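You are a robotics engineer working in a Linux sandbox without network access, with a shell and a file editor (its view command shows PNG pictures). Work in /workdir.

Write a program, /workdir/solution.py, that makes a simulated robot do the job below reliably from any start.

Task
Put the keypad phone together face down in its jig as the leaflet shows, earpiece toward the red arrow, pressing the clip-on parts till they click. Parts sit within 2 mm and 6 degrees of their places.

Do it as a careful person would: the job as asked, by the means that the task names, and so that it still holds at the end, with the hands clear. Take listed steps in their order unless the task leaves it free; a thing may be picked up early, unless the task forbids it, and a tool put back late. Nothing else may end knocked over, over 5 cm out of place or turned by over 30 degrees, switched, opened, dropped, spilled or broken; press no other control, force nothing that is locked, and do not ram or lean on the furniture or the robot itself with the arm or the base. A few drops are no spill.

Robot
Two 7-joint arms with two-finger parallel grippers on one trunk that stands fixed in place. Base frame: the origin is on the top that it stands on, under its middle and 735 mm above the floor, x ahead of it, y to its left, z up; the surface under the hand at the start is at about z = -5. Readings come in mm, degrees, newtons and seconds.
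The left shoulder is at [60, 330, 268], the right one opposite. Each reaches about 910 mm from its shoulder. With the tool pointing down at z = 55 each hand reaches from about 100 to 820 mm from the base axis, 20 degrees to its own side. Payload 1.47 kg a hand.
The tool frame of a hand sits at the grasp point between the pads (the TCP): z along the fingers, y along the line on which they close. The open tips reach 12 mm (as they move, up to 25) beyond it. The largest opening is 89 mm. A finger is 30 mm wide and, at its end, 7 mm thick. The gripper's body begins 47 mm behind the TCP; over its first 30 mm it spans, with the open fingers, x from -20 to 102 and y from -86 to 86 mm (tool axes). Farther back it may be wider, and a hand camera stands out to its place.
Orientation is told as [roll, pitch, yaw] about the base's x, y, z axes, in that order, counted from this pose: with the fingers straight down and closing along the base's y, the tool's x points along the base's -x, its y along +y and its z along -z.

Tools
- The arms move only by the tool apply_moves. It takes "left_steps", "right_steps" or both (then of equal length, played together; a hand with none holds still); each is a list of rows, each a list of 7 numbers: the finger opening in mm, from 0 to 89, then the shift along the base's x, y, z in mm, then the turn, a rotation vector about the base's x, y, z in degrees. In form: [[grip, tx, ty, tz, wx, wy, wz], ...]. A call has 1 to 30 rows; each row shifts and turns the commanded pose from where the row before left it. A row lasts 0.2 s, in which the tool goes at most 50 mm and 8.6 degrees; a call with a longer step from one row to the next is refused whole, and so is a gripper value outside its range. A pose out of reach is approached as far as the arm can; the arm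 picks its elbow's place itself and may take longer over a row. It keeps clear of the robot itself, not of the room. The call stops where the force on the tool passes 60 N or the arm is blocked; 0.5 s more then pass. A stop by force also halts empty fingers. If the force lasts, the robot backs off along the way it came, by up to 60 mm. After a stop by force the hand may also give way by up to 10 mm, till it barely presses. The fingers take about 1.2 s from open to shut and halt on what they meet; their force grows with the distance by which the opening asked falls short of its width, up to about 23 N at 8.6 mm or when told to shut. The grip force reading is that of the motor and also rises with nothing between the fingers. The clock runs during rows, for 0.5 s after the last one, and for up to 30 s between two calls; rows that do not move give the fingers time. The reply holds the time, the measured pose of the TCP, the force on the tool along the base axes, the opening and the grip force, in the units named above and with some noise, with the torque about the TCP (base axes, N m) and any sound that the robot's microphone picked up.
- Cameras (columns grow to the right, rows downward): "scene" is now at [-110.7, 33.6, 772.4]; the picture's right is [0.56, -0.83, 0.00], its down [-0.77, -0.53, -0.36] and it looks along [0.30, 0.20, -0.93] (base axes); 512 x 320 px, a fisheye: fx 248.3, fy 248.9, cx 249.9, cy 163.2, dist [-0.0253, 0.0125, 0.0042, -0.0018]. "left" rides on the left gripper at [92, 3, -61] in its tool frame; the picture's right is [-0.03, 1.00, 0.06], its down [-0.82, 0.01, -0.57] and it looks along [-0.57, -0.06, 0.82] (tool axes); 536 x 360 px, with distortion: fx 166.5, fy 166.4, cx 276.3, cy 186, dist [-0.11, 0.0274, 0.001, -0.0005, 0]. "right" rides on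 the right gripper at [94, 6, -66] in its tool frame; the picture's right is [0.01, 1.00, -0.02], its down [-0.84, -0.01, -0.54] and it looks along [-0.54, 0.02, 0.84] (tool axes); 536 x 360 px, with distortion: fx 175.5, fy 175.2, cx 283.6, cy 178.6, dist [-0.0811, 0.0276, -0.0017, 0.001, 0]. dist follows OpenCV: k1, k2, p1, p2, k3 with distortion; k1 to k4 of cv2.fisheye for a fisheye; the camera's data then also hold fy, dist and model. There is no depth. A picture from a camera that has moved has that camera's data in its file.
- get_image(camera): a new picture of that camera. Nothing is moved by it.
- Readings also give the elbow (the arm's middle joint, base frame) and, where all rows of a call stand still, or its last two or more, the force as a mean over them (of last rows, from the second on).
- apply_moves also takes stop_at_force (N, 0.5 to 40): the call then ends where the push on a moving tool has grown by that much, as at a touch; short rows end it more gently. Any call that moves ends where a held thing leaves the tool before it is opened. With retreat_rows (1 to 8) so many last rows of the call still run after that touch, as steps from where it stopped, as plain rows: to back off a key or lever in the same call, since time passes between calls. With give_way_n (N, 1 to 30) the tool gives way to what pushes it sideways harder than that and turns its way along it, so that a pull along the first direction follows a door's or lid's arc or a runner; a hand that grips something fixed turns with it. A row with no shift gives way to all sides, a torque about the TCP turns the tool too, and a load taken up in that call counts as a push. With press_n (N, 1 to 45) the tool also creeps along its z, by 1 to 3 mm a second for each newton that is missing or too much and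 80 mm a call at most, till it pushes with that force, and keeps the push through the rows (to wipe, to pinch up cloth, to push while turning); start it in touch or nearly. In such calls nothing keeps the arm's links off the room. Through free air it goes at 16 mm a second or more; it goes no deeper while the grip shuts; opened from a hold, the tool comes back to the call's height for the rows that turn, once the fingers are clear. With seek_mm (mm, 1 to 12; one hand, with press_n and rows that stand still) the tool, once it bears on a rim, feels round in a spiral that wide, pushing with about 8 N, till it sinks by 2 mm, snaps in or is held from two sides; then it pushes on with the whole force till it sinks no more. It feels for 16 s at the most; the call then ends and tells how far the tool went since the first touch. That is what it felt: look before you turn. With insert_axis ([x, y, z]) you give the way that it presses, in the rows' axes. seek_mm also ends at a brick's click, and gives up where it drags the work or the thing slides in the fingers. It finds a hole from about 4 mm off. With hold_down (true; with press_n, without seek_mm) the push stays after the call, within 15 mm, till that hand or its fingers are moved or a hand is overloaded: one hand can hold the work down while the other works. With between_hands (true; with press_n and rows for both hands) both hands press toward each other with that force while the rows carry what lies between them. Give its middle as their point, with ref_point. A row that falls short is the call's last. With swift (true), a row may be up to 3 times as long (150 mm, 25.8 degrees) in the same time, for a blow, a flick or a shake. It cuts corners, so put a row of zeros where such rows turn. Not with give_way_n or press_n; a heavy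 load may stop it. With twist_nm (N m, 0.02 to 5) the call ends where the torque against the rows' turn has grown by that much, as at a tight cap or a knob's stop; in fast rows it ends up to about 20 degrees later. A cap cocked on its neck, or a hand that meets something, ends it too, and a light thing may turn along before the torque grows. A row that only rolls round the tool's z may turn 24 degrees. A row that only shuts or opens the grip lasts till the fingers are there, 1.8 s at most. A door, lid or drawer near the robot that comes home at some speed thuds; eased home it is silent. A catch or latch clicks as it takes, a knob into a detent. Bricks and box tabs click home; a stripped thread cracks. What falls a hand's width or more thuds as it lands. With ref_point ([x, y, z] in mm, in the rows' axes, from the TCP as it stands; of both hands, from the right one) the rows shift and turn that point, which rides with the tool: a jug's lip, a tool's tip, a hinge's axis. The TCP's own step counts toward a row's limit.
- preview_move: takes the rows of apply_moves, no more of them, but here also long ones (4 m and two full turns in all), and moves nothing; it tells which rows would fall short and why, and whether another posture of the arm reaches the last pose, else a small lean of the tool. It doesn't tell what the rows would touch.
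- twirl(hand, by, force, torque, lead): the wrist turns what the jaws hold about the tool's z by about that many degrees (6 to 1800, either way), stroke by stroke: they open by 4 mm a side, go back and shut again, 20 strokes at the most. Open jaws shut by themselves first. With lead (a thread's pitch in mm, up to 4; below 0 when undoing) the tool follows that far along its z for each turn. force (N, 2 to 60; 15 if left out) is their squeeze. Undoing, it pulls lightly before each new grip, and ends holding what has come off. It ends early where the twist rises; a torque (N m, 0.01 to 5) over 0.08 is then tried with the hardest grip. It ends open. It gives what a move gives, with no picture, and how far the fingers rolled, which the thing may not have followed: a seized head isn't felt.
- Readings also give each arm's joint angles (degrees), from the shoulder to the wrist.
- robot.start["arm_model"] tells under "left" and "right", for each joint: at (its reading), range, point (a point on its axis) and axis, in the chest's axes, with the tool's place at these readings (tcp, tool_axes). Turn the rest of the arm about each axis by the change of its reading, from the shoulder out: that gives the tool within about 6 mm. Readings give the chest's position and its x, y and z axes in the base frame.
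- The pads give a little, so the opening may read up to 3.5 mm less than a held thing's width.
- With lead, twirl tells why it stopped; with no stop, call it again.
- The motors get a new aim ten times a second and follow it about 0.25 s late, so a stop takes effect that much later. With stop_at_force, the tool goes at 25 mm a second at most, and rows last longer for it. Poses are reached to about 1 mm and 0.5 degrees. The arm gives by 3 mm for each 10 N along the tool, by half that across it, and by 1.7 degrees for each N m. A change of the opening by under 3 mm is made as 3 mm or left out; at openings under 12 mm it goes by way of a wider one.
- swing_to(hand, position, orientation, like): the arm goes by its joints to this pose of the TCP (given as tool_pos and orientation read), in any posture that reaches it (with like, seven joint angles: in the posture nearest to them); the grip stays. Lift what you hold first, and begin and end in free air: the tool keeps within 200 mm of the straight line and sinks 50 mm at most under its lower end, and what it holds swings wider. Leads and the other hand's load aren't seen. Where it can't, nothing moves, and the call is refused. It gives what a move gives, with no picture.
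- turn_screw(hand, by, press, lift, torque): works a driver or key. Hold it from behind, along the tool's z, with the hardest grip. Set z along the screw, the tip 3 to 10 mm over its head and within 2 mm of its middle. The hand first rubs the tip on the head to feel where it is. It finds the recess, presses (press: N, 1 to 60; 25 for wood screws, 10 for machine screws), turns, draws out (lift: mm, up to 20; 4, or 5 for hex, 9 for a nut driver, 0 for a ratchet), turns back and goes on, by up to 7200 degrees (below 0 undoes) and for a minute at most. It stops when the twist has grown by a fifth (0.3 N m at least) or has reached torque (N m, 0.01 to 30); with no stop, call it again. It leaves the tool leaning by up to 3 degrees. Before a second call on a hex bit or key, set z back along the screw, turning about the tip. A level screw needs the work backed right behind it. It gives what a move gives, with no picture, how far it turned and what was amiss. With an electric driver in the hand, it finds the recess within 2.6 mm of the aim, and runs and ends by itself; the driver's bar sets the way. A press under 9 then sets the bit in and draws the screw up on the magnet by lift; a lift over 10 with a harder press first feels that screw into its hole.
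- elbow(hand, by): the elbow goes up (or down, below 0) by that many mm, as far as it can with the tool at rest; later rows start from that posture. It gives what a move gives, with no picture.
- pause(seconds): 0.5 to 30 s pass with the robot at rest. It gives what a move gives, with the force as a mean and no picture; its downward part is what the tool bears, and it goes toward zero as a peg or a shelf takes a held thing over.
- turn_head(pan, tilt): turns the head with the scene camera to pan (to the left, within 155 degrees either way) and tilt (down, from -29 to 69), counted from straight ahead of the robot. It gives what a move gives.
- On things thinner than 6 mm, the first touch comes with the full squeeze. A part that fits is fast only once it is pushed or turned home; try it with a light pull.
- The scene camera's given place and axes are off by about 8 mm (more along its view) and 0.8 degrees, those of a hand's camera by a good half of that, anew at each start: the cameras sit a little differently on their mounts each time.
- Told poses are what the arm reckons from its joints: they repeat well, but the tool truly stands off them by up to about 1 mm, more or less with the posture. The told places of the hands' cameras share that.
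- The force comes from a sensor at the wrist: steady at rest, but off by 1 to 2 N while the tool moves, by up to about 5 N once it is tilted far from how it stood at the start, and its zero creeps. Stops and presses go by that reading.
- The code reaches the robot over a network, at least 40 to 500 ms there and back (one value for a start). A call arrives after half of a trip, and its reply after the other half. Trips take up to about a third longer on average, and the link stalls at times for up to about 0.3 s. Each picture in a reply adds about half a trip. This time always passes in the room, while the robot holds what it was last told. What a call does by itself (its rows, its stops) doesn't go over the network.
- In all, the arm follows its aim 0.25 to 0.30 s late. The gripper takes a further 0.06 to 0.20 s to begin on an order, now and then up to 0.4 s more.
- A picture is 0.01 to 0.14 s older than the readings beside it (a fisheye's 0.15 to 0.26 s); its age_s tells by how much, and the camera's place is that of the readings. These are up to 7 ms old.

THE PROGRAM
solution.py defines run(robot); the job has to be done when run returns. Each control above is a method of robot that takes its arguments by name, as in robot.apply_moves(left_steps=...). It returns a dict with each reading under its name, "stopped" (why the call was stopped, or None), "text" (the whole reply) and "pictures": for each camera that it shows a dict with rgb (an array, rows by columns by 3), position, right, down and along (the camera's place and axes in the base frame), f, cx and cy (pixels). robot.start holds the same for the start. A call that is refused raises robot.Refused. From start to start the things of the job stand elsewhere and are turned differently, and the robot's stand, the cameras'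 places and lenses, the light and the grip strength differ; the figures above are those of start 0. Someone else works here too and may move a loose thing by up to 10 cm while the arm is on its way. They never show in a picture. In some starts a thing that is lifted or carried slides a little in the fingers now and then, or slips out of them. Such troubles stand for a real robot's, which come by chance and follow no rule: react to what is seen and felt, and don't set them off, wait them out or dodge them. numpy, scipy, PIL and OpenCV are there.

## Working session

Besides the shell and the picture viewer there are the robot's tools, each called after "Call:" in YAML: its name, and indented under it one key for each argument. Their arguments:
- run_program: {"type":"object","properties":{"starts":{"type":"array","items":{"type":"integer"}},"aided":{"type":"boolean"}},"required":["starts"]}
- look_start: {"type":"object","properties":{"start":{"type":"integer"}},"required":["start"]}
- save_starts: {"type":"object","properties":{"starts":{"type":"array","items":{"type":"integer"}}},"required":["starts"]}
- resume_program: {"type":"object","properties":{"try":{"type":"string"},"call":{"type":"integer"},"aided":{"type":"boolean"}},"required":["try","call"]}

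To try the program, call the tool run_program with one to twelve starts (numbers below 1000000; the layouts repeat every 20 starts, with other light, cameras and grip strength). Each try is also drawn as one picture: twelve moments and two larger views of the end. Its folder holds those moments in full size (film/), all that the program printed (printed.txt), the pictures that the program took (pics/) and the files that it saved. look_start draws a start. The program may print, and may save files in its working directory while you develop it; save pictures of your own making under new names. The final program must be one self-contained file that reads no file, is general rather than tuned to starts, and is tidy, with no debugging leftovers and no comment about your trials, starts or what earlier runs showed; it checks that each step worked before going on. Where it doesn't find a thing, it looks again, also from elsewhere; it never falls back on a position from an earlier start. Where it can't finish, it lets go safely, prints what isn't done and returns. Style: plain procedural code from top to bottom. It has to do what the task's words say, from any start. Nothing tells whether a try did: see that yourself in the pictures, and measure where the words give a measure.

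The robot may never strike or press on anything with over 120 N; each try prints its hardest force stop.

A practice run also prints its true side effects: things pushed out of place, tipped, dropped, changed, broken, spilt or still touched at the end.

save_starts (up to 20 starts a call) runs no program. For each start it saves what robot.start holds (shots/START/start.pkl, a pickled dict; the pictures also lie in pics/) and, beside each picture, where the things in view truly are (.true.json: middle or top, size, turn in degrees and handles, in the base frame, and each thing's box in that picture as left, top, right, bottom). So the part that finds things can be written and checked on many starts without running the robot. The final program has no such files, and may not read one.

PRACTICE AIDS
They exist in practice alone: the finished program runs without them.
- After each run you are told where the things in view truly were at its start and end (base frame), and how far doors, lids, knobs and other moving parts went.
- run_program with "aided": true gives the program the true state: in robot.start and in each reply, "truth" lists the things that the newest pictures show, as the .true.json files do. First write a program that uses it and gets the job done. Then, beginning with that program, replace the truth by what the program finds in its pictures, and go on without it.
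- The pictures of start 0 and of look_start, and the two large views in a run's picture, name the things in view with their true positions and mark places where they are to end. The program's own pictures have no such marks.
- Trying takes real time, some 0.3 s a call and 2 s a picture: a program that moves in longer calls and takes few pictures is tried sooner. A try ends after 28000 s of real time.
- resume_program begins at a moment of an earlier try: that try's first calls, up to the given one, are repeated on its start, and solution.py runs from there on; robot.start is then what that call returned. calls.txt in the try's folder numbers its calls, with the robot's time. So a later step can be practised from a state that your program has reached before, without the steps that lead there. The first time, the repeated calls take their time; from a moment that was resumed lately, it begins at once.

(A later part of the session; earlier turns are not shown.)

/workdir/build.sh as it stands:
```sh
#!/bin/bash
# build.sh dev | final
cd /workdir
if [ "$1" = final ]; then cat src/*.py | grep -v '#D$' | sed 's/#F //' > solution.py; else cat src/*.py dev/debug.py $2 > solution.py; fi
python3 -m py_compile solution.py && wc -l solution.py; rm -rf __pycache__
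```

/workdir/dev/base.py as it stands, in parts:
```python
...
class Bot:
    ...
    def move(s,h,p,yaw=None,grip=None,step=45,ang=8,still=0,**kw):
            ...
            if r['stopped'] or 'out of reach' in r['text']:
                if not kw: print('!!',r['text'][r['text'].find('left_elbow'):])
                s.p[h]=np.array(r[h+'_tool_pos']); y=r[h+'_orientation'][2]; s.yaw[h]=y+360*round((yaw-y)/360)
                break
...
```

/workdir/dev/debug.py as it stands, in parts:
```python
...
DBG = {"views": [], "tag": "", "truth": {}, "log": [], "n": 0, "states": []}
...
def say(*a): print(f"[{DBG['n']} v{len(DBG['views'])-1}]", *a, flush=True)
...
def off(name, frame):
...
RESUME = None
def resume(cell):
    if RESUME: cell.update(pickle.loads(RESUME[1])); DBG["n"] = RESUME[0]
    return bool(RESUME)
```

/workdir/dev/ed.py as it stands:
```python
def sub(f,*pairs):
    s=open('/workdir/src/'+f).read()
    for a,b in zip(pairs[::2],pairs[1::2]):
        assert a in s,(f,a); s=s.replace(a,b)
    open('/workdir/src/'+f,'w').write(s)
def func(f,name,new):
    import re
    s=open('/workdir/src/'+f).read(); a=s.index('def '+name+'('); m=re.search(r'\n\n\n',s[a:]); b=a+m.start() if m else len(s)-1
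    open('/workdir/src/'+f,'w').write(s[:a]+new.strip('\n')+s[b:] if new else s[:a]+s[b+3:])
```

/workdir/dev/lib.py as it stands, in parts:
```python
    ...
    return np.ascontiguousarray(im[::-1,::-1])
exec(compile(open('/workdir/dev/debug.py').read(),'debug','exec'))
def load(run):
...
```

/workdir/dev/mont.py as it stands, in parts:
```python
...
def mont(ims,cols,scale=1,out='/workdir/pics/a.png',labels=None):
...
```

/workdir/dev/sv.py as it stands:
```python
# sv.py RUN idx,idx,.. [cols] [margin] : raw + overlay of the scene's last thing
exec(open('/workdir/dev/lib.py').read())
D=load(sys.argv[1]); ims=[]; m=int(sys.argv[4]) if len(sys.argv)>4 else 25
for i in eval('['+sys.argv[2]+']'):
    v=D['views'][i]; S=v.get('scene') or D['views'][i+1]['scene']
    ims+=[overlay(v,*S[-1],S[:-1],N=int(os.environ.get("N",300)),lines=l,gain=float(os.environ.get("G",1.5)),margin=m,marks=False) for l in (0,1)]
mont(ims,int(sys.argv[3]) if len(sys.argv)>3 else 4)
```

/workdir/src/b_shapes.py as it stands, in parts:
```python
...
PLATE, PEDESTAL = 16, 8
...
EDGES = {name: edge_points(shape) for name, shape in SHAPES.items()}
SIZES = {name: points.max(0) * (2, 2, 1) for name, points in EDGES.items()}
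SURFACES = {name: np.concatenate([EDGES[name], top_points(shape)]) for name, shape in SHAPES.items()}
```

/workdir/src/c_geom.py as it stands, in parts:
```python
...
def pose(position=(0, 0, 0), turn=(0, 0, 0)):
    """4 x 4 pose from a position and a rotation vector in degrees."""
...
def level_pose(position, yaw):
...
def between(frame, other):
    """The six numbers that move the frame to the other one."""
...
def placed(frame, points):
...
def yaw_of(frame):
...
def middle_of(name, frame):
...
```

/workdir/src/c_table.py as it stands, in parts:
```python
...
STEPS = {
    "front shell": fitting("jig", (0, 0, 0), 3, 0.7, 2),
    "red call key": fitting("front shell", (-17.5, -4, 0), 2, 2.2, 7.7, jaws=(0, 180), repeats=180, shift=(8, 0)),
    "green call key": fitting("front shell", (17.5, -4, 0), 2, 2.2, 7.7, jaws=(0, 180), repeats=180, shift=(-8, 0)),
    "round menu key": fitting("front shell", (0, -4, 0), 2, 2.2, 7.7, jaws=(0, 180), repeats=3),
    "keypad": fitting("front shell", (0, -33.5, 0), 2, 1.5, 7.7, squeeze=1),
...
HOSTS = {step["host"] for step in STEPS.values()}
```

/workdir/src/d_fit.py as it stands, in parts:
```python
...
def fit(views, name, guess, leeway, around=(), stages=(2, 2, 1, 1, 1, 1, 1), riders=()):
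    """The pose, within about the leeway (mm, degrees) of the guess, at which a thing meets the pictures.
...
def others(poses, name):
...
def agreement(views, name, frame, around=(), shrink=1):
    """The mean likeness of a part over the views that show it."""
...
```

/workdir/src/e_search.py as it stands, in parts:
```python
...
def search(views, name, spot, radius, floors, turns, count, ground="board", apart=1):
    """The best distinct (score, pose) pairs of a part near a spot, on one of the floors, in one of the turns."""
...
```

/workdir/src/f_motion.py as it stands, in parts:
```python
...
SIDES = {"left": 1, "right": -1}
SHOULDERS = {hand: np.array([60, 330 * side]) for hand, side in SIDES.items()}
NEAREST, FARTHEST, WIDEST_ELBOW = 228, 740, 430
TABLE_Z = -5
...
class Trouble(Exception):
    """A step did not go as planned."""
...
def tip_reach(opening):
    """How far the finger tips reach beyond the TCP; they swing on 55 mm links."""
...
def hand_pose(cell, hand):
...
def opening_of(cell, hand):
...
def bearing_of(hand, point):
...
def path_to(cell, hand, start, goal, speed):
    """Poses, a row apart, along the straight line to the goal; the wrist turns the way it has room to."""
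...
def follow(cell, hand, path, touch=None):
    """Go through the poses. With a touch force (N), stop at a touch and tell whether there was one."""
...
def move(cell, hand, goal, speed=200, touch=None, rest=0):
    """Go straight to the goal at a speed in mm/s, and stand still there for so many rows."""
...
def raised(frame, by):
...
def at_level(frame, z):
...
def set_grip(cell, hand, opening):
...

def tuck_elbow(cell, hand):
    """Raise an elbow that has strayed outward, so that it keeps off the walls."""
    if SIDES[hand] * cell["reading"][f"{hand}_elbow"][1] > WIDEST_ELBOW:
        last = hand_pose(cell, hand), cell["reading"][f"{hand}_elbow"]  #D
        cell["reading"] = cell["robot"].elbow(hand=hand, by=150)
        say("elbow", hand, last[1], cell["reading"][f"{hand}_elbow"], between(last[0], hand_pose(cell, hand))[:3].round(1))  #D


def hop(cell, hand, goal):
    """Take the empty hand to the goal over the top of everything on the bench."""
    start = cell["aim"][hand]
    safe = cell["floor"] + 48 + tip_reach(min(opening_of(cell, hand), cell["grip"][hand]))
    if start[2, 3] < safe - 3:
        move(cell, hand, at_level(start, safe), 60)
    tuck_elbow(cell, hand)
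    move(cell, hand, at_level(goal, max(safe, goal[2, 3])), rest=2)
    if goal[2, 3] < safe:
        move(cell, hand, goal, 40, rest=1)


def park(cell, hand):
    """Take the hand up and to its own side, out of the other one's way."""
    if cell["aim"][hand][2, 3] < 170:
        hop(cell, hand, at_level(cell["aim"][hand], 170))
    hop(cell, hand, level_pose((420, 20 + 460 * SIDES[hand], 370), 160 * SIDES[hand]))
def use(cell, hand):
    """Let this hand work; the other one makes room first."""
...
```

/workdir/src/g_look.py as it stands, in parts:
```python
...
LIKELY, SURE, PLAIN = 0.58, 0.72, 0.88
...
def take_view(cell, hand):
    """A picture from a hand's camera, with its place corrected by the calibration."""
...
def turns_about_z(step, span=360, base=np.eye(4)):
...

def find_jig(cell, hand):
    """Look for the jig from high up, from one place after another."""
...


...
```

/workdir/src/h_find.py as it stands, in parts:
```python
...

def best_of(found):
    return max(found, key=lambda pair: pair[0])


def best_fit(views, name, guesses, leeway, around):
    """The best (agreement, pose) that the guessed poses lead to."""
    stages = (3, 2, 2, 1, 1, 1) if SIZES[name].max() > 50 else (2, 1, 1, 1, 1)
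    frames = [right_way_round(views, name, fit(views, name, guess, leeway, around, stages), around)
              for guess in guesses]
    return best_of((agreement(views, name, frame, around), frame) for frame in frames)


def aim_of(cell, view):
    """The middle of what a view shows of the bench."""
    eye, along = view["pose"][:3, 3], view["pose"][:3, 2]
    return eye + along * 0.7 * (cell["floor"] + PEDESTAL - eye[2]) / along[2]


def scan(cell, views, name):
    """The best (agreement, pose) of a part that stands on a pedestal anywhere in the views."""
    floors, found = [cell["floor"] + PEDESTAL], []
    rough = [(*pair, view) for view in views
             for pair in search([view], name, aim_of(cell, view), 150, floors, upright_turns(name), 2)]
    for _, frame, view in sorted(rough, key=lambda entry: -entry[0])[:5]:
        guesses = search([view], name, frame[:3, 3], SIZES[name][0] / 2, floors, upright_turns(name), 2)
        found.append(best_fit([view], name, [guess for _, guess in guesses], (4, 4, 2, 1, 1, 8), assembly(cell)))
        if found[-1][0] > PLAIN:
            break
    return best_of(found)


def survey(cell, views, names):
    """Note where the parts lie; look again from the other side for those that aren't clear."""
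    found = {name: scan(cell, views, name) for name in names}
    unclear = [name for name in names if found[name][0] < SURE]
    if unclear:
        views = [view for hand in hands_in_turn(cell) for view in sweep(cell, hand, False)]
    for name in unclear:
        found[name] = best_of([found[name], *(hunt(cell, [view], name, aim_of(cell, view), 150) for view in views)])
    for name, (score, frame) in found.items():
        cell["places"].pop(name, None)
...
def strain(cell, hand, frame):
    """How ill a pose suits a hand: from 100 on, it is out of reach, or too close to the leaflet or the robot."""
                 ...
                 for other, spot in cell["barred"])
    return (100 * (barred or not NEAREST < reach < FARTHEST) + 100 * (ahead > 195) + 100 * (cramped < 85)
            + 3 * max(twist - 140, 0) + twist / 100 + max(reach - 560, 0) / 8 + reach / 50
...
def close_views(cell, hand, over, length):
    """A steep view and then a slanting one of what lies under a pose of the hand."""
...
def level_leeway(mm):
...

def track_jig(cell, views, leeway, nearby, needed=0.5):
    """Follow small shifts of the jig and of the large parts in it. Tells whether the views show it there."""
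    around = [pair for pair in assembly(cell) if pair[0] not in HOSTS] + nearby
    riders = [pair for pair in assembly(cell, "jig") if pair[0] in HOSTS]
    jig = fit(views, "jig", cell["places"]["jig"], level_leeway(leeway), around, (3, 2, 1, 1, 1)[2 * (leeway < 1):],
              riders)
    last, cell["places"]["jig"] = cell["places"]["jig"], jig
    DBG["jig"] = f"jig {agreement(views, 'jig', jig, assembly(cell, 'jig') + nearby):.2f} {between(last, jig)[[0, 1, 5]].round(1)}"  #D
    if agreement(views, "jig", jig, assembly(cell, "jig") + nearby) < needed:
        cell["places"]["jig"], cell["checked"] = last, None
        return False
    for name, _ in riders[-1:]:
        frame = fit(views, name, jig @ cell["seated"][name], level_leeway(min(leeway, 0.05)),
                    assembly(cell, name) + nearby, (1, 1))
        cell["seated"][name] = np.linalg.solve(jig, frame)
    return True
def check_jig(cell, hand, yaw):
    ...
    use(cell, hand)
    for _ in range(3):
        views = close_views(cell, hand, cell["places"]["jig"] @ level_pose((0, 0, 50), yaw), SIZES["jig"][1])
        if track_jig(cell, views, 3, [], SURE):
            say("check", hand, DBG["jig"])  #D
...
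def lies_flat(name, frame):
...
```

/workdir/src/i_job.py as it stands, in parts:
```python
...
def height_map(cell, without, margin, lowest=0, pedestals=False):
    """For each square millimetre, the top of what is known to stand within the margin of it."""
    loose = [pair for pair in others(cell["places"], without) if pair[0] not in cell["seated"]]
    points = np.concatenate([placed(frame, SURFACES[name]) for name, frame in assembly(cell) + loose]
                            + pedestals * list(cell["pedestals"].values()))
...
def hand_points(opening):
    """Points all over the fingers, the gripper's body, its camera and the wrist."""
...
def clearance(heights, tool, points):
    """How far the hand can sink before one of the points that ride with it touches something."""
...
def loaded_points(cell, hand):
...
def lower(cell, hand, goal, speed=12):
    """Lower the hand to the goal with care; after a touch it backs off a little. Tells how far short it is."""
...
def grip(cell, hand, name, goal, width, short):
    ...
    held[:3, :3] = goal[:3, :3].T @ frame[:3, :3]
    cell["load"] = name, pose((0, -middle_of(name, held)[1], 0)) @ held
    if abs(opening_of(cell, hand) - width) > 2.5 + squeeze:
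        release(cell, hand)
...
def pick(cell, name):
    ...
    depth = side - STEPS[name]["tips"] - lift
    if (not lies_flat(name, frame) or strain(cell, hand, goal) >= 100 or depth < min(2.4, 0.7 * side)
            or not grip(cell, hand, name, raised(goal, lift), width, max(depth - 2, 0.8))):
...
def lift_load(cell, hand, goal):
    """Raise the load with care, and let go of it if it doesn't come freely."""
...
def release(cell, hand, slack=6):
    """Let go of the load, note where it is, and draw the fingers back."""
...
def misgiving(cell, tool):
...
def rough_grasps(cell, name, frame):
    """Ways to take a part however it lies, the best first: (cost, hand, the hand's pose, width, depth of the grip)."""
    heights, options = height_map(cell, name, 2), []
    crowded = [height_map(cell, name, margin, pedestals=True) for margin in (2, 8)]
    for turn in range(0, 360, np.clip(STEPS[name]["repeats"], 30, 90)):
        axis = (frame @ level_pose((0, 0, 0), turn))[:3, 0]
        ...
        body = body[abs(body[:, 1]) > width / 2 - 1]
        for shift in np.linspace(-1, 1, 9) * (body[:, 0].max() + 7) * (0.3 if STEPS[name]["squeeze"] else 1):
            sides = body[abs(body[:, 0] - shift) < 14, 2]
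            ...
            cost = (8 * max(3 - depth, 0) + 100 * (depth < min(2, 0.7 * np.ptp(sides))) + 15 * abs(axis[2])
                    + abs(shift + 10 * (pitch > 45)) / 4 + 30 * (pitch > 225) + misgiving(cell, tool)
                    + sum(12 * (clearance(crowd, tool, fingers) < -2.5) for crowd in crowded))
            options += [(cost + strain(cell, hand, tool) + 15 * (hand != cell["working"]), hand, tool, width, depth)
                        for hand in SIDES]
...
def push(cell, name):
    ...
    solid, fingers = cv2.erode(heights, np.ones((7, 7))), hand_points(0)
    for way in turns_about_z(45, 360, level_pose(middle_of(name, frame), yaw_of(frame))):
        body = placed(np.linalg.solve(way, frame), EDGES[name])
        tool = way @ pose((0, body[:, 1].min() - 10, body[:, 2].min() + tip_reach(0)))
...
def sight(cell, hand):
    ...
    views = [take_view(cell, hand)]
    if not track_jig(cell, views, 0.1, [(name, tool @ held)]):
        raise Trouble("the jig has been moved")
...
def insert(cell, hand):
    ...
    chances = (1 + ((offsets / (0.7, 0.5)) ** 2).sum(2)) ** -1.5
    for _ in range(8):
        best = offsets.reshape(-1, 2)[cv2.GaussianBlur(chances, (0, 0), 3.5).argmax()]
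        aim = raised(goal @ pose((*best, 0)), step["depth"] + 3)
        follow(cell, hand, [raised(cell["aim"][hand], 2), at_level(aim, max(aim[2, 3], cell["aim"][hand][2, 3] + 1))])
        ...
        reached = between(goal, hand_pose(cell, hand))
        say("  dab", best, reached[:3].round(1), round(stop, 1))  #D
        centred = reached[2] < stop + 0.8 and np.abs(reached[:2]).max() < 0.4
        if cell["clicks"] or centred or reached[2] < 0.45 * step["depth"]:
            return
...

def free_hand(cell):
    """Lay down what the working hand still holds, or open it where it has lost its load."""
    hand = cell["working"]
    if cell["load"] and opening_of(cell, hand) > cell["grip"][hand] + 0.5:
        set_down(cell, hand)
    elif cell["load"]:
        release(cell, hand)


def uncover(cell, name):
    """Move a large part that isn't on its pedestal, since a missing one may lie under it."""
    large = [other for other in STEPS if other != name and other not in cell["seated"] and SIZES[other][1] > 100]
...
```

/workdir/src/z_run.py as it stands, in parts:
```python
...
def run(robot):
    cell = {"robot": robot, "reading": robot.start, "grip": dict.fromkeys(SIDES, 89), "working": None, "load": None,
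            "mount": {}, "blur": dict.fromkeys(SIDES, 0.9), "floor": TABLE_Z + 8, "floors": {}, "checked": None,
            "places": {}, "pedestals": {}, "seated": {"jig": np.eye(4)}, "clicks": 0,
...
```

```bash
cd /workdir && cat > /tmp/e.py <<'E'
exec(open('/workdir/dev/ed.py').read())
func('f_motion.py','tuck_elbow','''
def tuck_elbow(cell, hand):
    """Raise an elbow that has strayed to one side, so that it keeps off the walls."""
    plane = level_pose((*SHOULDERS[hand], 0), bearing_of(hand, cell["aim"][hand][:3, 3]))
    if abs(placed(np.linalg.inv(plane), cell["reading"][f"{hand}_elbow"])[1]) > 60:
        last = hand_pose(cell, hand), cell["reading"][f"{hand}_elbow"]  #D
        cell["reading"] = cell["robot"].elbow(hand=hand, by=150)
        say("elbow", hand, placed(np.linalg.inv(plane), [last[1], cell["reading"][f"{hand}_elbow"]])[:, 1].round(), between(last[0], hand_pose(cell, hand))[:3].round(1))  #D
''')
func('f_motion.py','hop','''
def hop(cell, hand, goal):
    """Take the empty hand to the goal over the top of everything on the bench; long ways go in legs."""
    start = cell["aim"][hand]
    safe = cell["floor"] + 48 + tip_reach(min(opening_of(cell, hand), cell["grip"][hand]))
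    if start[2, 3] < safe - 3:
        move(cell, hand, at_level(start, safe), 60)
    over, distance = at_level(goal, max(safe, goal[2, 3])), np.linalg.norm((goal - start)[:2, 3])
    path = path_to(cell, hand, cell["aim"][hand], over, 200) + [over, over]
    for leg in np.array_split(path, distance // 220 + 1):
        follow(cell, hand, leg)
        if distance > 110:
            tuck_elbow(cell, hand)
    if goal[2, 3] < safe:
        move(cell, hand, goal, 40, rest=1)
''')
sub('f_motion.py','NEAREST, FARTHEST, WIDEST_ELBOW = 228, 740, 430','NEAREST, FARTHEST = 228, 740')
sub('h_find.py','100 * (cramped < 85)','100 * (cramped < 85 or frame[0, 3] < 178)')
sub('i_job.py','''    for way in turns_about_z(45, 360, level_pose(middle_of(name, frame), yaw_of(frame))):
''','''    for way in level_pose(middle_of(name, frame), yaw_of(frame)) @ turns_about_z(45):
''','''    if (not lies_flat(name, frame) or strain''','''    upright = lies_flat(name, frame) or (SIZES[name].max() > 35 and frame[2, 2] > 0.975)
    if (not upright or strain''',
'''    cell["load"] = name, pose((0, -middle_of(name, held)[1], 0)) @ held
''','''    cell["load"], cell["width"] = (name, pose((0, -middle_of(name, held)[1], 0)) @ held), opening_of(cell, hand)
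''','''    for _ in range(8):
        best''','''    for dab in range(12):
        best''','aim = raised(goal @ pose((*best, 0)), step["depth"] + 3)','aim = raised(goal @ level_pose((*best, 0), (0, 0, 0.25, -0.25)[dab % 4]), step["depth"] + 3)',
'np.abs(reached[:2]).max() < 0.4\n','np.abs(reached[:2]).max() < 0.4 + 0.05 * dab\n','reached[:3].round(1), round(stop, 1))','reached[[0, 1, 2, 5]].round(1), round(stop, 1))')
func('i_job.py','free_hand','''
def free_hand(cell):
    """Lay down what the working hand still holds, or open it where it has lost its load."""
    hand = cell["working"]
    if not cell["load"]:
        return
    if "left the tool" in cell["reading"]["text"] or opening_of(cell, hand) < cell["width"] - 3:
        release(cell, hand)
    else:
        set_down(cell, hand)
''')
sub('z_run.py','"load": None,\n','"load": None,\n            "width": 0, ','''"width": 0,             "mount"''','''"width": 0, "mount"''')
func('h_find.py','assembly','')
func('g_look.py','find_jig','''
def best_of(found):
    return max(found, key=lambda pair: pair[0])


def assembly(cell, without=None):
    """The jig and the parts that sit in it, as (name, pose) pairs."""
    return [(name, cell["places"]["jig"] @ frame) for name, frame in others(cell["seated"], without)]


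def fit_jig(cell, views, guess, leeway, stages, nearby=()):
    """The (agreement, pose) of the jig, with what sits in it, near a guess."""
    parts = others(cell["seated"], "jig")
    small, large = ([(name, guess @ frame) for name, frame in parts if (name in HOSTS) == host] for host in (0, 1))
    jig = fit(views, "jig", guess, leeway, [*small, *nearby], stages, large)
    return agreement(views, "jig", jig, [*((name, jig @ frame) for name, frame in parts), *nearby]), jig


def spot_jig(cell, view, spot):
    """The best (agreement, pose) of the jig about a spot, going by its own looks or by the largest part on top."""
    found = []
    for name in {"jig", [name for name in cell["seated"] if name in HOSTS][-1]}:
        seat = cell["seated"][name]
        for _, frame in search([view], name, spot, 160, [cell["floor"] + seat[2, 3]], turns_about_z(3), 6):
            guess = frame @ np.linalg.inv(seat)
            found.append(fit_jig(cell, [view], guess, (9, 9, 12, 0.3, 0.3, 5), (3, 3, 2, 2, 1, 1)))
    return best_of(found)


def find_jig(cell, hand):
    """Look for the jig from high up, from one place after another."""
    found, cell["grip"][hand] = [], 89
    for x, y, yaw in [(340, 0, 90), (300, 0, 180), (340, 0, 270), (360, 150, 90), (360, -150, 270)]:
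        hop(cell, hand, level_pose((x, y, 170), yaw * SIDES[hand] if y == 0 else yaw))
        found.append(spot_jig(cell, take_view(cell, hand), np.array([x, y])))
        say("find_jig", round(found[-1][0], 2), off("jig", found[-1][1]))  #D
        if found[-1][0] > SURE:
            break
    score, jig = best_of(found)
    if score < LIKELY:
        raise Trouble("the jig is nowhere to be seen")
    return jig
''')
func('h_find.py','best_of','')
func('h_find.py','track_jig','''
def track_jig(cell, views, leeway, nearby, needed=0.5):
    """Follow small shifts of the jig and of the large parts in it. Tells whether the views show it there."""
    stages = (3, 2, 1, 1, 1) if leeway > 1 else (1, 1, 1)
    score, jig = fit_jig(cell, views, cell["places"]["jig"], level_leeway(leeway), stages, nearby)
    DBG["jig"] = f"jig {score:.2f} {between(cell['places']['jig'], jig)[[0, 1, 5]].round(1)}"  #D
    if score < needed:
        cell["checked"] = None
        return False
    cell["places"]["jig"] = jig
    for name, frame in [pair for pair in assembly(cell, "jig") if pair[0] in HOSTS][-1:]:
        frame = fit(views, name, frame, level_leeway(0.05), assembly(cell, name) + nearby, (1, 1))
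        cell["seated"][name] = np.linalg.solve(jig, frame)
    return True
''')
sub('h_find.py','''    for _ in range(3):
        views = close_views(cell, hand, cell["places"]["jig"]''','''    for needed in (SURE, LIKELY, LIKELY):
        views = close_views(cell, hand, cell["places"]["jig"]''','track_jig(cell, views, 3, [], SURE)','track_jig(cell, views, 3, [], needed)')
E
python3 /tmp/e.py && ./build.sh dev && cat >> dev/lib.py <<'E'
def state(D,call):
    s=[s for s in D['states'] if s[0]<=call][-1]; return pickle.loads(s[2])
E
cat > /tmp/t8.py <<'E'
exec(open('/workdir/dev/lib.py').read())
D=load('026_start43'); cell=state(D,505)
for i,(x,y) in zip(range(83,88),[(340,0),(300,0),(340,0),(360,150),(360,-150)]):
    v=D['views'][i]; DBG['truth']=v['truth']; t=time.time(); s,j=spot_jig(cell,v,np.array([x,y])); print(i,round(s,2),off('jig',j),round(time.time()-t,1))
    if i==83: J=j
print('close',fit_jig(cell,D['views'][81:83],level_pose((*J[:2,3],cell['floor']),yaw_of(J)),level_leeway(3),(3,2,1,1,1))[0])
ims=[D['views'][i]['rgb'] for i in (81,83)]
print([r['left_orientation'][2] for n,_,_,r in D['log'] if n in range(89,104,2)])
D=load('026_start58'); cell=state(D,560); F=D['views'][122]['scene'][-1][1]; cell['places']['camera']=F; print(np.linalg.solve(cell['places']['jig'],F), lies_flat('camera',F))
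print([(round(g[0]),g[1],g[3],g[4]) for g in rough_grasps(cell,'camera',F)][:3])
F=level_pose(F[:3,3],yaw_of(F));print([(round(g[0]),g[1],g[3],g[4]) for g in rough_grasps(cell,'camera',F)][:3])
mont(ims+[D['views'][122]['rgb']],3)
E
python3 /tmp/t8.py
```

```text
1600 solution.py
83 0.72 [-0.4  0.3  1.1 -0.3  1.2  0. ] 6.4
84 0.73 [ 0.6 -0.3  1.4 -0.4  0.8  0. ] 6.3
85 0.64 [-0.  -1.3  1.9 -0.6  1.1  0. ] 6.0
86 0.63 [-0.5 -0.3  1.5 -0.5  1.2  0. ] 5.8
87 0.45 [  94.2 -100.6    0.7  102.5    0.4    0. ] 6.1
close 0.6275463
[173.9, 173.9, 173.9, 173.9, 173.9, 173.9, 173.9, 173.9]
[[ 0.92 -0.39 -0.   43.4 ]
 [ 0.39  0.92 -0.07 48.15]
 [ 0.03  0.06  1.   15.92]
 [ 0.    0.    0.    1.  ]] True
[(14, 'right', np.float64(12.000000000000057), np.float64(2.9467470024433395)), (14, 'right', np.float64(12.000000000000057), np.float64(2.9467470024433395)), (29, 'right', np.float64(12.000000000000057), np.float64(2.475307032045274))]
[]
```

View /workdir/pics/a.png

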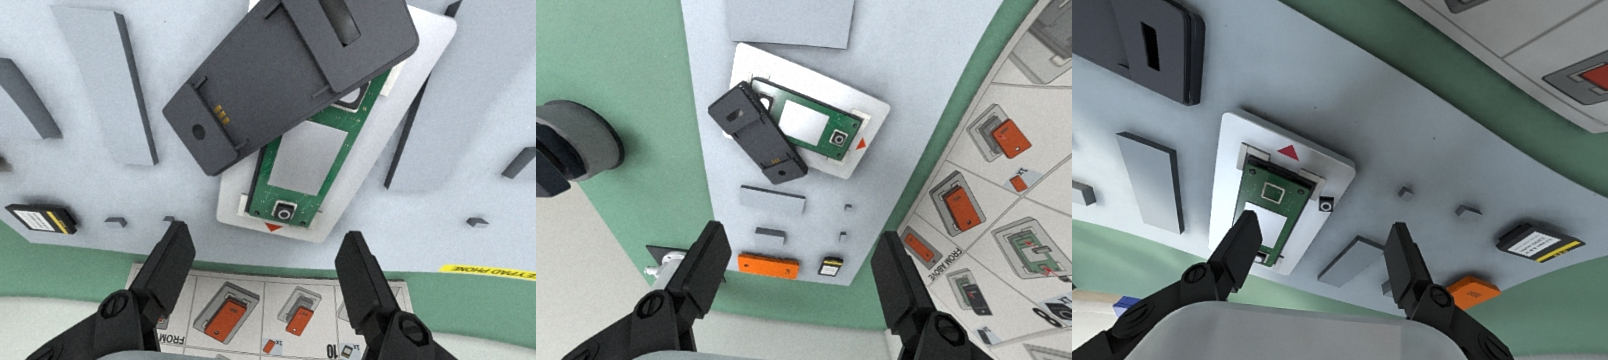

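```bash
cd /workdir && cat > dev/res.py <<'E'
# res.py RUN label [RUN label ...] [extra.py] -> builds solution.py that resumes at the snapshots; prints the call numbers
import sys,pickle,glob,os
A=sys.argv[1:]; extra=open(A.pop()).read() if len(A)%2 else ''; R=[]
for run,label in zip(A[::2],A[1::2]):
    d=glob.glob('/workdir/runs/'+run)[-1]; D=pickle.load(open(d+'/dbg.pkl','rb'))
    S=[s for s in D['states'] if s[0]<=int(label)][-1] if label.isdigit() else [s for s in D['states'] if s[1].startswith(label)][0]
    R.append((S[0],S[2],[r['time_s'] for n,_,_,r in D['log'] if n<=S[0] and 'time_s' in r][-1])); print(os.path.basename(d),'call',S[0])
open('/tmp/res.py','w').write(f'RESUME = {R!r}\n'+extra)
os.system('/workdir/build.sh dev /tmp/res.py')
E
python3 - <<'E'
s=open('/workdir/dev/debug.py').read()
s=s.replace('''    if RESUME: cell.update(pickle.loads(RESUME[1])); DBG["n"] = RESUME[0]''','''    if RESUME: R = min(RESUME, key=lambda r: abs(r[2] - cell["reading"]["time_s"])); cell.update(pickle.loads(R[1])); DBG["n"] = R[0]''')
open('/workdir/dev/debug.py','w').write(s)
E
python3 dev/res.py 026_start58 560 026_start43 500
```

```text
1601 solution.py
026_start58 call 547
026_start43 call 500
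```

Call:
resume_program:
  try: "026_start58"
  call: 547
  aided: true

```text
start 58: the program ran to its end; ended at 1559 s after 256 calls; force stops 0; side effects: none; picture: runs/027_start58/film.png
truly, at the start (base frame, mm): front shell middle [350.0, 62.0, 13.0], turned 90.0 degrees; display middle [293.0, 158.0, 11.0], turned -98.0 degrees; keypad middle [368.0, 155.0, 11.0], turned -87.0 degrees; round menu key middle [295.0, 229.0, 11.0], turned -92.0 degrees; green call key middle [350.0, 227.0, 11.0], turned -92.0 degrees; red call key middle [405.0, 225.0, 11.0], turned -92.0 degrees; earpiece middle [430.0, 154.0, 10.0], turned 73.0 degrees; green circuit board middle [322.0, -164.0, 9.0], turned -88.0 degrees; camera middle [443.0, -156.0, 10.0], turned -92.0 degrees; ringer speaker middle [448.0, -227.0, 10.0], turned 59.0 degrees; rear frame middle [329.0, -158.0, 15.0], turned 94.0 degrees; small battery middle [452.0, -311.0, 10.0], turned -175.0 degrees; orange back cover middle [312.0, -331.0, 12.0], turned 88.0 degrees; phone jig middle [366.0, -49.0, 9.0], turned -92.0 degrees; keypad phone leaflet middle [640.0, -57.0, 115.0], turned -92.0 degrees; keypad phone parts board middle [371.0, -49.0, 3.0], turned -92.0 degrees
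truly, at the end (base frame, mm): front shell middle [366.0, -48.0, 21.0], turned -92.0 degrees; display middle [395.0, -49.0, 19.0], turned -92.0 degrees; keypad middle [333.0, -47.0, 19.0], turned -91.0 degrees; round menu key middle [362.0, -48.0, 19.0], turned -91.0 degrees; green call key middle [362.0, -65.0, 19.0], turned -92.0 degrees; red call key middle [363.0, -31.0, 19.0], turned -91.0 degrees; earpiece middle [421.0, -50.0, 20.0], turned -92.0 degrees; green circuit board middle [366.0, -48.0, 25.0], turned -92.0 degrees; camera middle [405.0, -84.0, 18.0], turned -90.0 degrees; ringer speaker middle [324.0, -47.0, 28.0], turned 89.0 degrees; rear frame middle [472.0, 89.0, 6.0], turned -2.0 degrees; small battery middle [452.0, -311.0, 10.0], turned -175.0 degrees; orange back cover middle [312.0, -331.0, 12.0], turned 88.0 degrees; label feeder middle [321.0, 738.0, 27.0], turned -130.0 degrees
                                                                                                                                                                                                                                                                                                                                                                                                                                                                                                                                                                                                                                                                                                                                                                                                                                                                                                                                                                                                                                                                                                                                                                                                                                                                                                                                                                                                                                                                                                                                   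                                                                                                                                                                                                                                                                                                                                                                                                                                                                                                                                                                                                                                                                                                                                                                                                                                                                                                                                                                                                                                        real 399 cpu 68 views 58
```

Call:
resume_program:
  try: "026_start43"
  call: 500
  aided: true

```text
start 43: the program ran to its end; ended at 1299 s after 255 calls; force stops 0; side effects: none; picture: runs/028_start43/film.png
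truly, at the start (base frame, mm): front shell middle [316.0, 119.0, 18.0], turned 91.0 degrees; display middle [285.0, 223.0, 16.0], turned -102.0 degrees; keypad middle [360.0, 214.0, 16.0], turned -91.0 degrees; round menu key middle [293.0, 293.0, 16.0], turned -96.0 degrees; green call key middle [348.0, 287.0, 16.0], turned -96.0 degrees; red call key middle [402.0, 281.0, 16.0], turned -96.0 degrees; earpiece middle [426.0, 209.0, 15.0], turned -120.0 degrees; green circuit board middle [295.0, -95.0, 14.0], turned 77.0 degrees; camera middle [410.0, -102.0, 15.0], turned -96.0 degrees; ringer speaker middle [408.0, -175.0, 15.0], turned 119.0 degrees; rear frame middle [280.0, -183.0, 18.0], turned 84.0 degrees; small battery middle [399.0, -258.0, 15.0], turned -9.0 degrees; orange back cover middle [270.0, -271.0, 16.0], turned 84.0 degrees; keypad phone leaflet middle [614.0, -19.0, 120.0], turned -96.0 degrees; phone jig middle [342.0, 11.0, 13.0], turned -96.0 degrees; keypad phone parts board middle [347.0, 10.0, 7.0], turned -96.0 degrees
truly, at the end (base frame, mm): front shell middle [343.0, 12.0, 26.0], turned -97.0 degrees; rear frame middle [343.0, 12.0, 31.0], turned -97.0 degrees; orange back cover middle [343.0, 12.0, 37.0], turned -97.0 degrees
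                                                                                                                                                                                                                                                                                                                                                                                                                                                                                                                                                                                                                                                                                                                                                                                                                                                                                                                                                                                                                                                                                                                                                                                                                                                                                                                                                                                                                                                                                                                                                                                                                                                                                                                                                                                                                                                                                                                                                                                                                                                                                                                                                                                                                                                                                                                                                                                                                                                                                                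                                                                           real 880 cpu 45 views 32
```

```bash
cd /workdir; python3 dev/sum.py '02[78]*' 600; python3 dev/ev.py '02[78]*' 4
```

```text
027_start58 
547 v-1 camera: c R.95 R.96 <push camera right [-9.6 4.26] cost 155> R.97 <push camera right [-9.5 4.48] cost 184> R.97 <push camera right [-44.31 -17.12] cost 328> R.98 R.95 <push camera right [8.07 -21.] cost 348> R.91 R.96 <push camera right [-44.47 -16.69] cost 359> R.98 R.96 <push camera right [16.9 -44.39] cost 379> R.95 R.96 <push camera right [-44.1 -17.64] cost 387> R.97 R.96 <push camera right [17.23 -44.26] cost 408> R.97 R.96 <push camera right [-44.43 -16.81] cost 417> R.96 R.96 <push camera right [4.2 9.62] cos ... success in 16 attempts). Not put in: camera, rear frame, battery, ba> 
797 v57 parkin: <real 399 cpu 68 views 58> 
028_start43 
500 v-1 rear f: CHECKFAIL c R.88 R.9 lay(13 56 9.7 19) g setdown(8 cost 83) c L.94 g s(.69 .88) d6.4 d6.8 d3.3 d3.3 d3.2 d3.3 d5.2 d6.6 d6.1 d5.9 d6.7 d3.4 L.89 p3.4 SNAP F24.3 p2.2 
612 v15 batter: c R.92 g s(.89 .7) d1.1 R.68 R.73 p1.6 SNAP F17.7 p.6 
673 v24 back c: c L.84 g s(.75 .8) d3.7 d3.7 d3.6 d3.7 d3.6 d7.2 d6.6 d6.4 d6.5 d6.5 d6.9 d6.5 L.87 p3.7 SNAP F13. p2.5 <The phone is put together.> 
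747 v31 parkin: <real 880 cpu 45 views 32> 
```

```bash
cd /workdir && cat > /tmp/t9.py <<'E'
exec(open('/workdir/dev/lib.py').read())
import re
for run in sys.argv[1:]:
    D=load(run); txt=open(f'/workdir/runs/{run}/printed.txt').read(); R={n:r for n,_,_,r in D['log'] if 'left_elbow' in r}; out=[]
    pats={int(m.group(2)):(int(m.group(1)),float(m.group(3).split()[2])) for m in re.finditer(r'\[(\d+) v(\d+)\] +pat \[([^\]]*)\]',txt)}
    for i,(n,p) in pats.items():
        v=D['views'][i]; S=v['scene']; cell=state(D,n); h=v['hand']
        dz=[fit_jig(cell,vs,S[0][1],(3,3,3,.001,.001,3),(2,1,1,1),[vs[-1]['scene'][-1]])[1][2,3]-S[0][1][2,3] for vs in ([D['views'][i-2]] if 'sight' in D['views'][i-2]['tag'] else [v],D['views'][i-1:i+1])]
        out.append(f"{S[-1][0][:4]} {h[0]}{'F' if abs(R[n][h+'_joint angles'][2])>90 else ''} {dz[0]:.1f} {dz[1]:.1f} p{p}".replace('0.','.'))
    print(run,' | '.join(out))
E
python3 /tmp/t9.py 028_start43 026_start43 026_start54 026_start47 026_start56 026_start59 & N=350 G=1 python3 dev/sv.py 027_start58 7,13 4 70; wait
```

```text
028_start43 rear lF 2.1 1.8 p2.2 | batt r -.6 -.5 p.6 | back lF 1.3 1.5 p2.5
026_start43 fron l -.1 -.0 p.4 | red  l .4 .3 p.1 | gree l .2 .2 p-.1 | roun l .2 .3 p.0 | keyp l .3 .2 p.1 | disp l -.1 .3 p.3 | earp r -.2 -.0 p-.1 | circ r .3 -.0 p-.1 | ring r .3 .2 p.0 | came r -.3 -.3 p.3
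026_start54 fron l -.1 .1 p2.0 | fron l .1 .1 p.3 | red  l .2 .1 p.1 | gree r .1 .3 p-.1 | roun r .0 .2 p-.1 | keyp l .2 -.0 p.1 | disp rF -.2 -.2 p.0 | earp l -.0 .0 p.1 | circ l .1 .0 p.0 | ring l .4 .1 p.8 | came l -.2 -.2 p.5 | rear l .2 .1 p.1 | batt rF -.1 -.2 p.2 | back l -.1 -.4 p.7
026_start47 fron l -.3 .1 p.1 | red  l .5 .2 p.0 | gree r .1 -.2 p.0 | roun r .1 -.1 p-.3 | keyp l .5 .3 p-.3 | disp r -.2 -.3 p-.2 | earp l .0 .0 p.0 | circ l -.1 -.0 p-.1 | ring lF .6 .3 p-.1 | came lF -.1 .3 p.1 | rear lF .1 -.2 p-.3 | batt lF .2 .3 p.2 | back lF -.6 -.7 p.3
026_start56 fron l .0 .1 p.2 | red  l .1 .1 p-.4 | gree l .2 .1 p-.2 | roun r .1 -.2 p-.2 | keyp l .2 .0 p-.2 | disp r .0 .3 p.0 | earp lF -.2 -.2 p.1 | circ lF -.0 .1 p-.1 | ring lF .3 .3 p-.2 | came lF .1 -.1 p.3 | rear lF -.4 -.3 p.2 | batt r -.2 -.2 p.4 | back r -.2 -.4 p.4
026_start59 fron l .2 .1 p.4 | red  l .3 .3 p.4 | gree l .2 .2 p.1 | roun r .2 .0 p.0 | keyp l .2 -.2 p.1 | disp l -.0 -.2 p.1 | earp lF -.7 -.4 p.1 | circ lF .0 .2 p.3 | ring lF .4 .2 p.2 | came r -.4 .2 p.2 | rear r -.2 -.1 p.3 | batt r -.0 -.4 p.7 | back r -.5 -.2 p.7
```

View /workdir/pics/a.png

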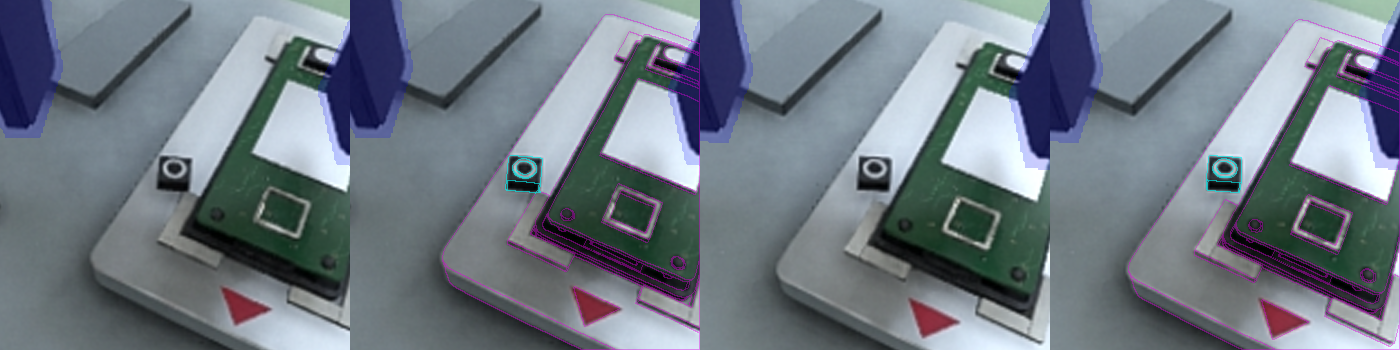

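```bash
cd /workdir && cat > /tmp/e.py <<'E'
exec(open('/workdir/dev/ed.py').read())
func('h_find.py','track_jig','''
def track_jig(cell, views, leeway, nearby, needed=0.5):
    """Follow small shifts of the jig and of the large parts in it. Tells whether the views show it there.

    Its height is followed too, since the arm reckons heights a little differently in each posture.
    """
    stages, leeway = (3, 2, 1, 1, 1) if leeway > 1 else (1, 1, 1), (leeway, leeway, 0.05, 0.001, 0.001, leeway)
    score, jig = fit_jig(cell, views, cell["places"]["jig"], leeway, stages, nearby)
    DBG["jig"] = f"jig {score:.2f} {between(cell['places']['jig'], jig)[[0, 1, 2, 5]].round(1)}"  #D
    if score < needed:
        cell["checked"] = None
        return False
    cell["places"]["jig"] = jig
    cell["floor"] = cell["floors"][cell["working"]] = jig[2, 3]
    for name, frame in [pair for pair in assembly(cell, "jig") if pair[0] in HOSTS][-1:]:
        frame = fit(views, name, frame, level_leeway(0.05), assembly(cell, name) + nearby, (1, 1))
        cell["seated"][name] = np.linalg.solve(jig, frame)
    return True
''')
sub('i_job.py','heights, options = height_map(cell, name, 2), []','heights, options = height_map(cell, name, 1), []',
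'np.linspace(-1, 1, 9) * (body[:, 0].max() + 7)','np.linspace(-1, 1, 13) * (body[:, 0].max() + 10)')
func('i_job.py','push','''
def pushes(cell, name):
    """Ways to push a part to where the fingers have more room: (cost, hand, the hand's pose, direction, length)."""
    frame, heights = cell["places"][name], height_map(cell, name, 1, pedestals=True)
    solid, fingers = cv2.erode(height_map(cell, name, 2, pedestals=True), np.ones((5, 5))), hand_points(0)
    for way, length in product(level_pose(middle_of(name, frame), yaw_of(frame)) @ turns_about_z(45), (8, 20, 45)):
        body = placed(np.linalg.solve(way, frame), EDGES[name])
        back = body[body[:, 1] < body[:, 1].min() + 2]
        shifts = [pose(step * way[:3, 1]) for step in np.linspace(0, length, 7)]
        room = [min(0, clearance(solid, shift @ frame, EDGES[name])) for shift in shifts]
        outcome = min((grasp[0] for grasp in rough_grasps(cell, name, shifts[-1] @ frame)), default=100)
        for aside in (-12, 0, 12):
            tool = way @ pose((aside, body[:, 1].min() - 9, body[:, 2].min() + tip_reach(0)))
            lift = max(0, *(0.5 - clearance(heights, shift @ tool, fingers) for shift in shifts))
            depth = back[:, 2].max() - body[:, 2].min() - lift
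            cost = (outcome + 60 * max(2 - depth, 0) + 30 * (room[0] - min(room)) + (length + abs(aside)) / 4
                    + misgiving(cell, tool))
            for hand, start in product(SIDES, (tool @ level_pose((0, 0, lift), yaw) for yaw in (0, 180))):
                yield cost + strain(cell, hand, start) + 15 * (hand != cell["working"]), hand, start, way[:3, 1], length


def push(cell, name):
    """Push a part with the shut fingers, the best way that there is."""
    _, hand, start, way, length = min(pushes(cell, name), key=lambda option: option[0])
    say("push", name, hand, (length * way[:2]).round(), "cost", round(_))  #D
    use(cell, hand)
    cell["grip"][hand] = 0
    cell["bumps"].append(start)
    hop(cell, hand, raised(start, 20))
    lower(cell, hand, start)
    move(cell, hand, pose((length + 1.5) * way) @ cell["aim"][hand], 10, touch=4)
    cell["places"][name] = pose((hand_pose(cell, hand) - start)[:3, 3] * (1, 1, 0)) @ cell["places"][name]
    move(cell, hand, pose(-2 * way) @ cell["aim"][hand], 10)
    move(cell, hand, raised(cell["aim"][hand], 20), 25)
''')
E
python3 /tmp/e.py && ./build.sh dev; cat > dev/t10.py <<'E'
exec(open('/workdir/dev/lib.py').read())
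D=load('028_start43'); 
for i in (12,14,15):
    v=D['views'][i]
    if v.get('scene'): cell=state(D,v['call']); print(v['tag'],[round(fit_jig(cell,[v],v['scene'][0][1],(.1,.1,z,.001,.001,.1),(1,1,1),[v['scene'][-1]])[1][2,3]-v['scene'][0][1][2,3],2) for z in (.02,.05,3)])
D=load('026_start58'); rng=np.random.default_rng(0)
for name in sys.argv[1:]:
    cell=pickle.loads([s for s in D['states'] if s[1]==name][0][2]); H=cv2.erode(height_map(cell,name,2),np.ones((5,5))); bad=[]; 
    for k in range(60):
        F=cell['places']['jig']@level_pose((rng.uniform(-48,48),rng.uniform(-75,75),40),rng.uniform(0,360))@pose(turn=[(0,0,0),(0,0,0),(180,0,0)][k%3])
        F=raised(F,-clearance(H,F,SURFACES[name])); cell['places'][name]=F
        if not rough_grasps(cell,name,F):
            t=time.time(); c=min(o[0] for o in pushes(cell,name)); bad.append((np.linalg.solve(cell['places']['jig'],F)[:3,3].round().astype(int).tolist(),round(c)))
    print(name,len(bad),bad)
E
python3 dev/t10.py camera earpiece "green call key" & python3 dev/t10.py "ringer speaker" "round menu key" battery | tail -3; wait
```

```text
1608 solution.py
rear frame [np.float64(0.03), np.float64(0.18), np.float64(2.07)]
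ringer speaker 0 []
round menu key 0 []
rear frame [np.float64(0.06), np.float64(0.37), np.float64(1.73)]
rear frame [np.float64(0.03), np.float64(0.18), np.float64(2.07)]
camera 3 [([-36, 26, 16], 115), ([37, -41, 16], 118), ([43, -56, 16], 24)]
earpiece 2 [([-30, 26, 20], 63), ([-7, 57, 20], 89)]
green call key 0 []Traceback (most recent call last):
  File "/workdir/dev/t10.py", line 8, in <module>
    cell=pickle.loads([s for s in D['states'] if s[1]==name][0][2]); H=cv2.erode(height_map(cell,name,2),np.ones((5,5))); bad=[];
                      ~~~~~~~~~~~~~~~~~~~~~~~~~~~~~~~~~~~~~~^^^
IndexError: list index out of range
```

```bash
cd /workdir && cat > /tmp/e.py <<'E'
exec(open('/workdir/dev/ed.py').read())
sub('h_find.py','(leeway, leeway, 0.05, 0.001','(leeway, leeway, 0.3, 0.001')
sub('i_job.py','range(0, 360, np.clip(STEPS[name]["repeats"], 30, 90))','range(0, 360, 30 if SIZES[name].max() < 35 else 90)',
'''+ 30 * (pitch > 225) + misgiving(cell, tool)
''','''+ 30 * (pitch > 225) + misgiving(cell, tool)
                    + 45 * (turn % min(STEPS[name]["repeats"], 90) > 0)
''')
E
python3 /tmp/e.py; sed -i 's/(.02,.05,3)/(.2,.3,3)/; s/\[round(fit_jig/[round(float(fit_jig/; s/\[1\]\[2,3\],2) for z/[1][2,3]),2) for z/' dev/t10.py; python3 dev/t10.py camera & python3 dev/t10.py earpiece | tail -1; wait;  python3 dev/res.py 026_start58 547
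```

```text
rear frame [1.45, 1.57, 1.73]
rear frame [1.74, 1.94, 2.07]
camera 0 []
earpiece 0 []
1610 solution.py
026_start58 call 547
```

Call:
resume_program:
  try: "026_start58"
  call: 547
  aided: true

```text
start 58: the program ran to its end; ended at 1410 s after 183 calls; force stops 0; side effects: none; picture: runs/029_start58/film.png
truly, at the start (base frame, mm): front shell middle [350.0, 62.0, 13.0], turned 90.0 degrees; display middle [293.0, 158.0, 11.0], turned -98.0 degrees; keypad middle [368.0, 155.0, 11.0], turned -87.0 degrees; round menu key middle [295.0, 229.0, 11.0], turned -92.0 degrees; green call key middle [350.0, 227.0, 11.0], turned -92.0 degrees; red call key middle [405.0, 225.0, 11.0], turned -92.0 degrees; earpiece middle [430.0, 154.0, 10.0], turned 73.0 degrees; green circuit board middle [322.0, -164.0, 9.0], turned -88.0 degrees; camera middle [443.0, -156.0, 10.0], turned -92.0 degrees; ringer speaker middle [448.0, -227.0, 10.0], turned 59.0 degrees; rear frame middle [329.0, -158.0, 15.0], turned 94.0 degrees; small battery middle [452.0, -311.0, 10.0], turned -175.0 degrees; orange back cover middle [312.0, -331.0, 12.0], turned 88.0 degrees; phone jig middle [366.0, -49.0, 9.0], turned -92.0 degrees; keypad phone leaflet middle [640.0, -57.0, 115.0], turned -92.0 degrees; keypad phone parts board middle [371.0, -49.0, 3.0], turned -92.0 degrees
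truly, at the end (base frame, mm): front shell middle [367.0, -49.0, 21.0], turned -92.0 degrees; keypad middle [334.0, -48.0, 19.0], turned -91.0 degrees; green circuit board middle [367.0, -49.0, 25.0], turned -92.0 degrees; rear frame middle [367.0, -49.0, 26.0], turned -92.0 degrees; orange back cover middle [367.0, -49.0, 32.0], turned -92.0 degrees; label feeder middle [321.0, 738.0, 27.0], turned -130.0 degrees
                                                                                                                                                                                                                                                                                                                                                                                                                                                                                                                                                                                                                                                                                                                                                                                                                                                                                                                                                                                                                                                                                                                                                                                                                                                                                                                                                                                                                                                                                                                                                                                                                                                                                                                                                                                                                                                                                                                                                                                                                                                         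                                                                                                                                                                                                                                                                                                                                                                                                                                                                                                                  real 599 cpu 33 views 24
```

```bash
cd /workdir; python3 dev/sum.py '029*' 600; python3 dev/ev.py '029*' 4
```

```text
029_start58 
547 v-1 camera: setdown(0 cost 15) c R.98 g s(.91 .75) SNAP d-. R.89 p.6 
594 v6 rear f: R.89 g s(.84 .85) d3.2 d4.3 d1.1 R.83 p1.1 SNAP F5. p.2 
631 v11 batter: R.94 g s(.84 .71) d1.3 R.71 R.72 p1.6 SNAP F27.1 p.3 
681 v18 back c: R.81 g s(.79 .79) d5.1 d2. R.87 p1.9 SNAP F21.7 p.9 <The phone is put together.> 
726 v23 parkin: <real 599 cpu 33 views 24> 
```

```bash
cd /workdir && cat > dev/drop.py <<'E'

_carry = carry
DROPPED = set()
def carry(cell, hand, goal):
    name = cell["load"][0]
    rng = DBG.setdefault("rng", np.random.default_rng(int(abs(cell["bench"][0, 3]) * 1000)))
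    if name in DROPPED or name in cell.setdefault("dropped", set()) or np.linalg.norm((goal - cell["places"]["jig"])[:2, 3]) > 95:
        return _carry(cell, hand, goal)
    cell["dropped"].add(name)
    if rng.random() < 0.3: return _carry(cell, hand, goal)
    heights, points = height_map(cell, cell["load"][0], 9, PEDESTAL, True), loaded_points(cell, hand)
    start = cell["aim"][hand]
    path = [start, *path_to(cell, hand, start, at_level(goal, start[2, 3]), 70)]
    lifts = [4 - clearance(heights, tool, points) for tool in path]
    path = [raised(tool, max(lift - 3 * max(abs(row - index) - 1, 0) for row, lift in enumerate(lifts))) for index, tool in enumerate(path)]
    lift_load(cell, hand, path[0])
    k = max(1, int((len(path) - 2) * rng.uniform(0.1, 1)))
    follow(cell, hand, path[:k])
    cell["grip"][hand] = opening_of(cell, hand) + 4
    follow(cell, hand, (path + 3 * path[-1:])[k:k + 3])
    set_grip(cell, hand, cell["grip"][hand])
    cell["width"] = 200
    raise Trouble("DROP")
E
./build.sh dev dev/drop.py
```

```text
1632 solution.py
```

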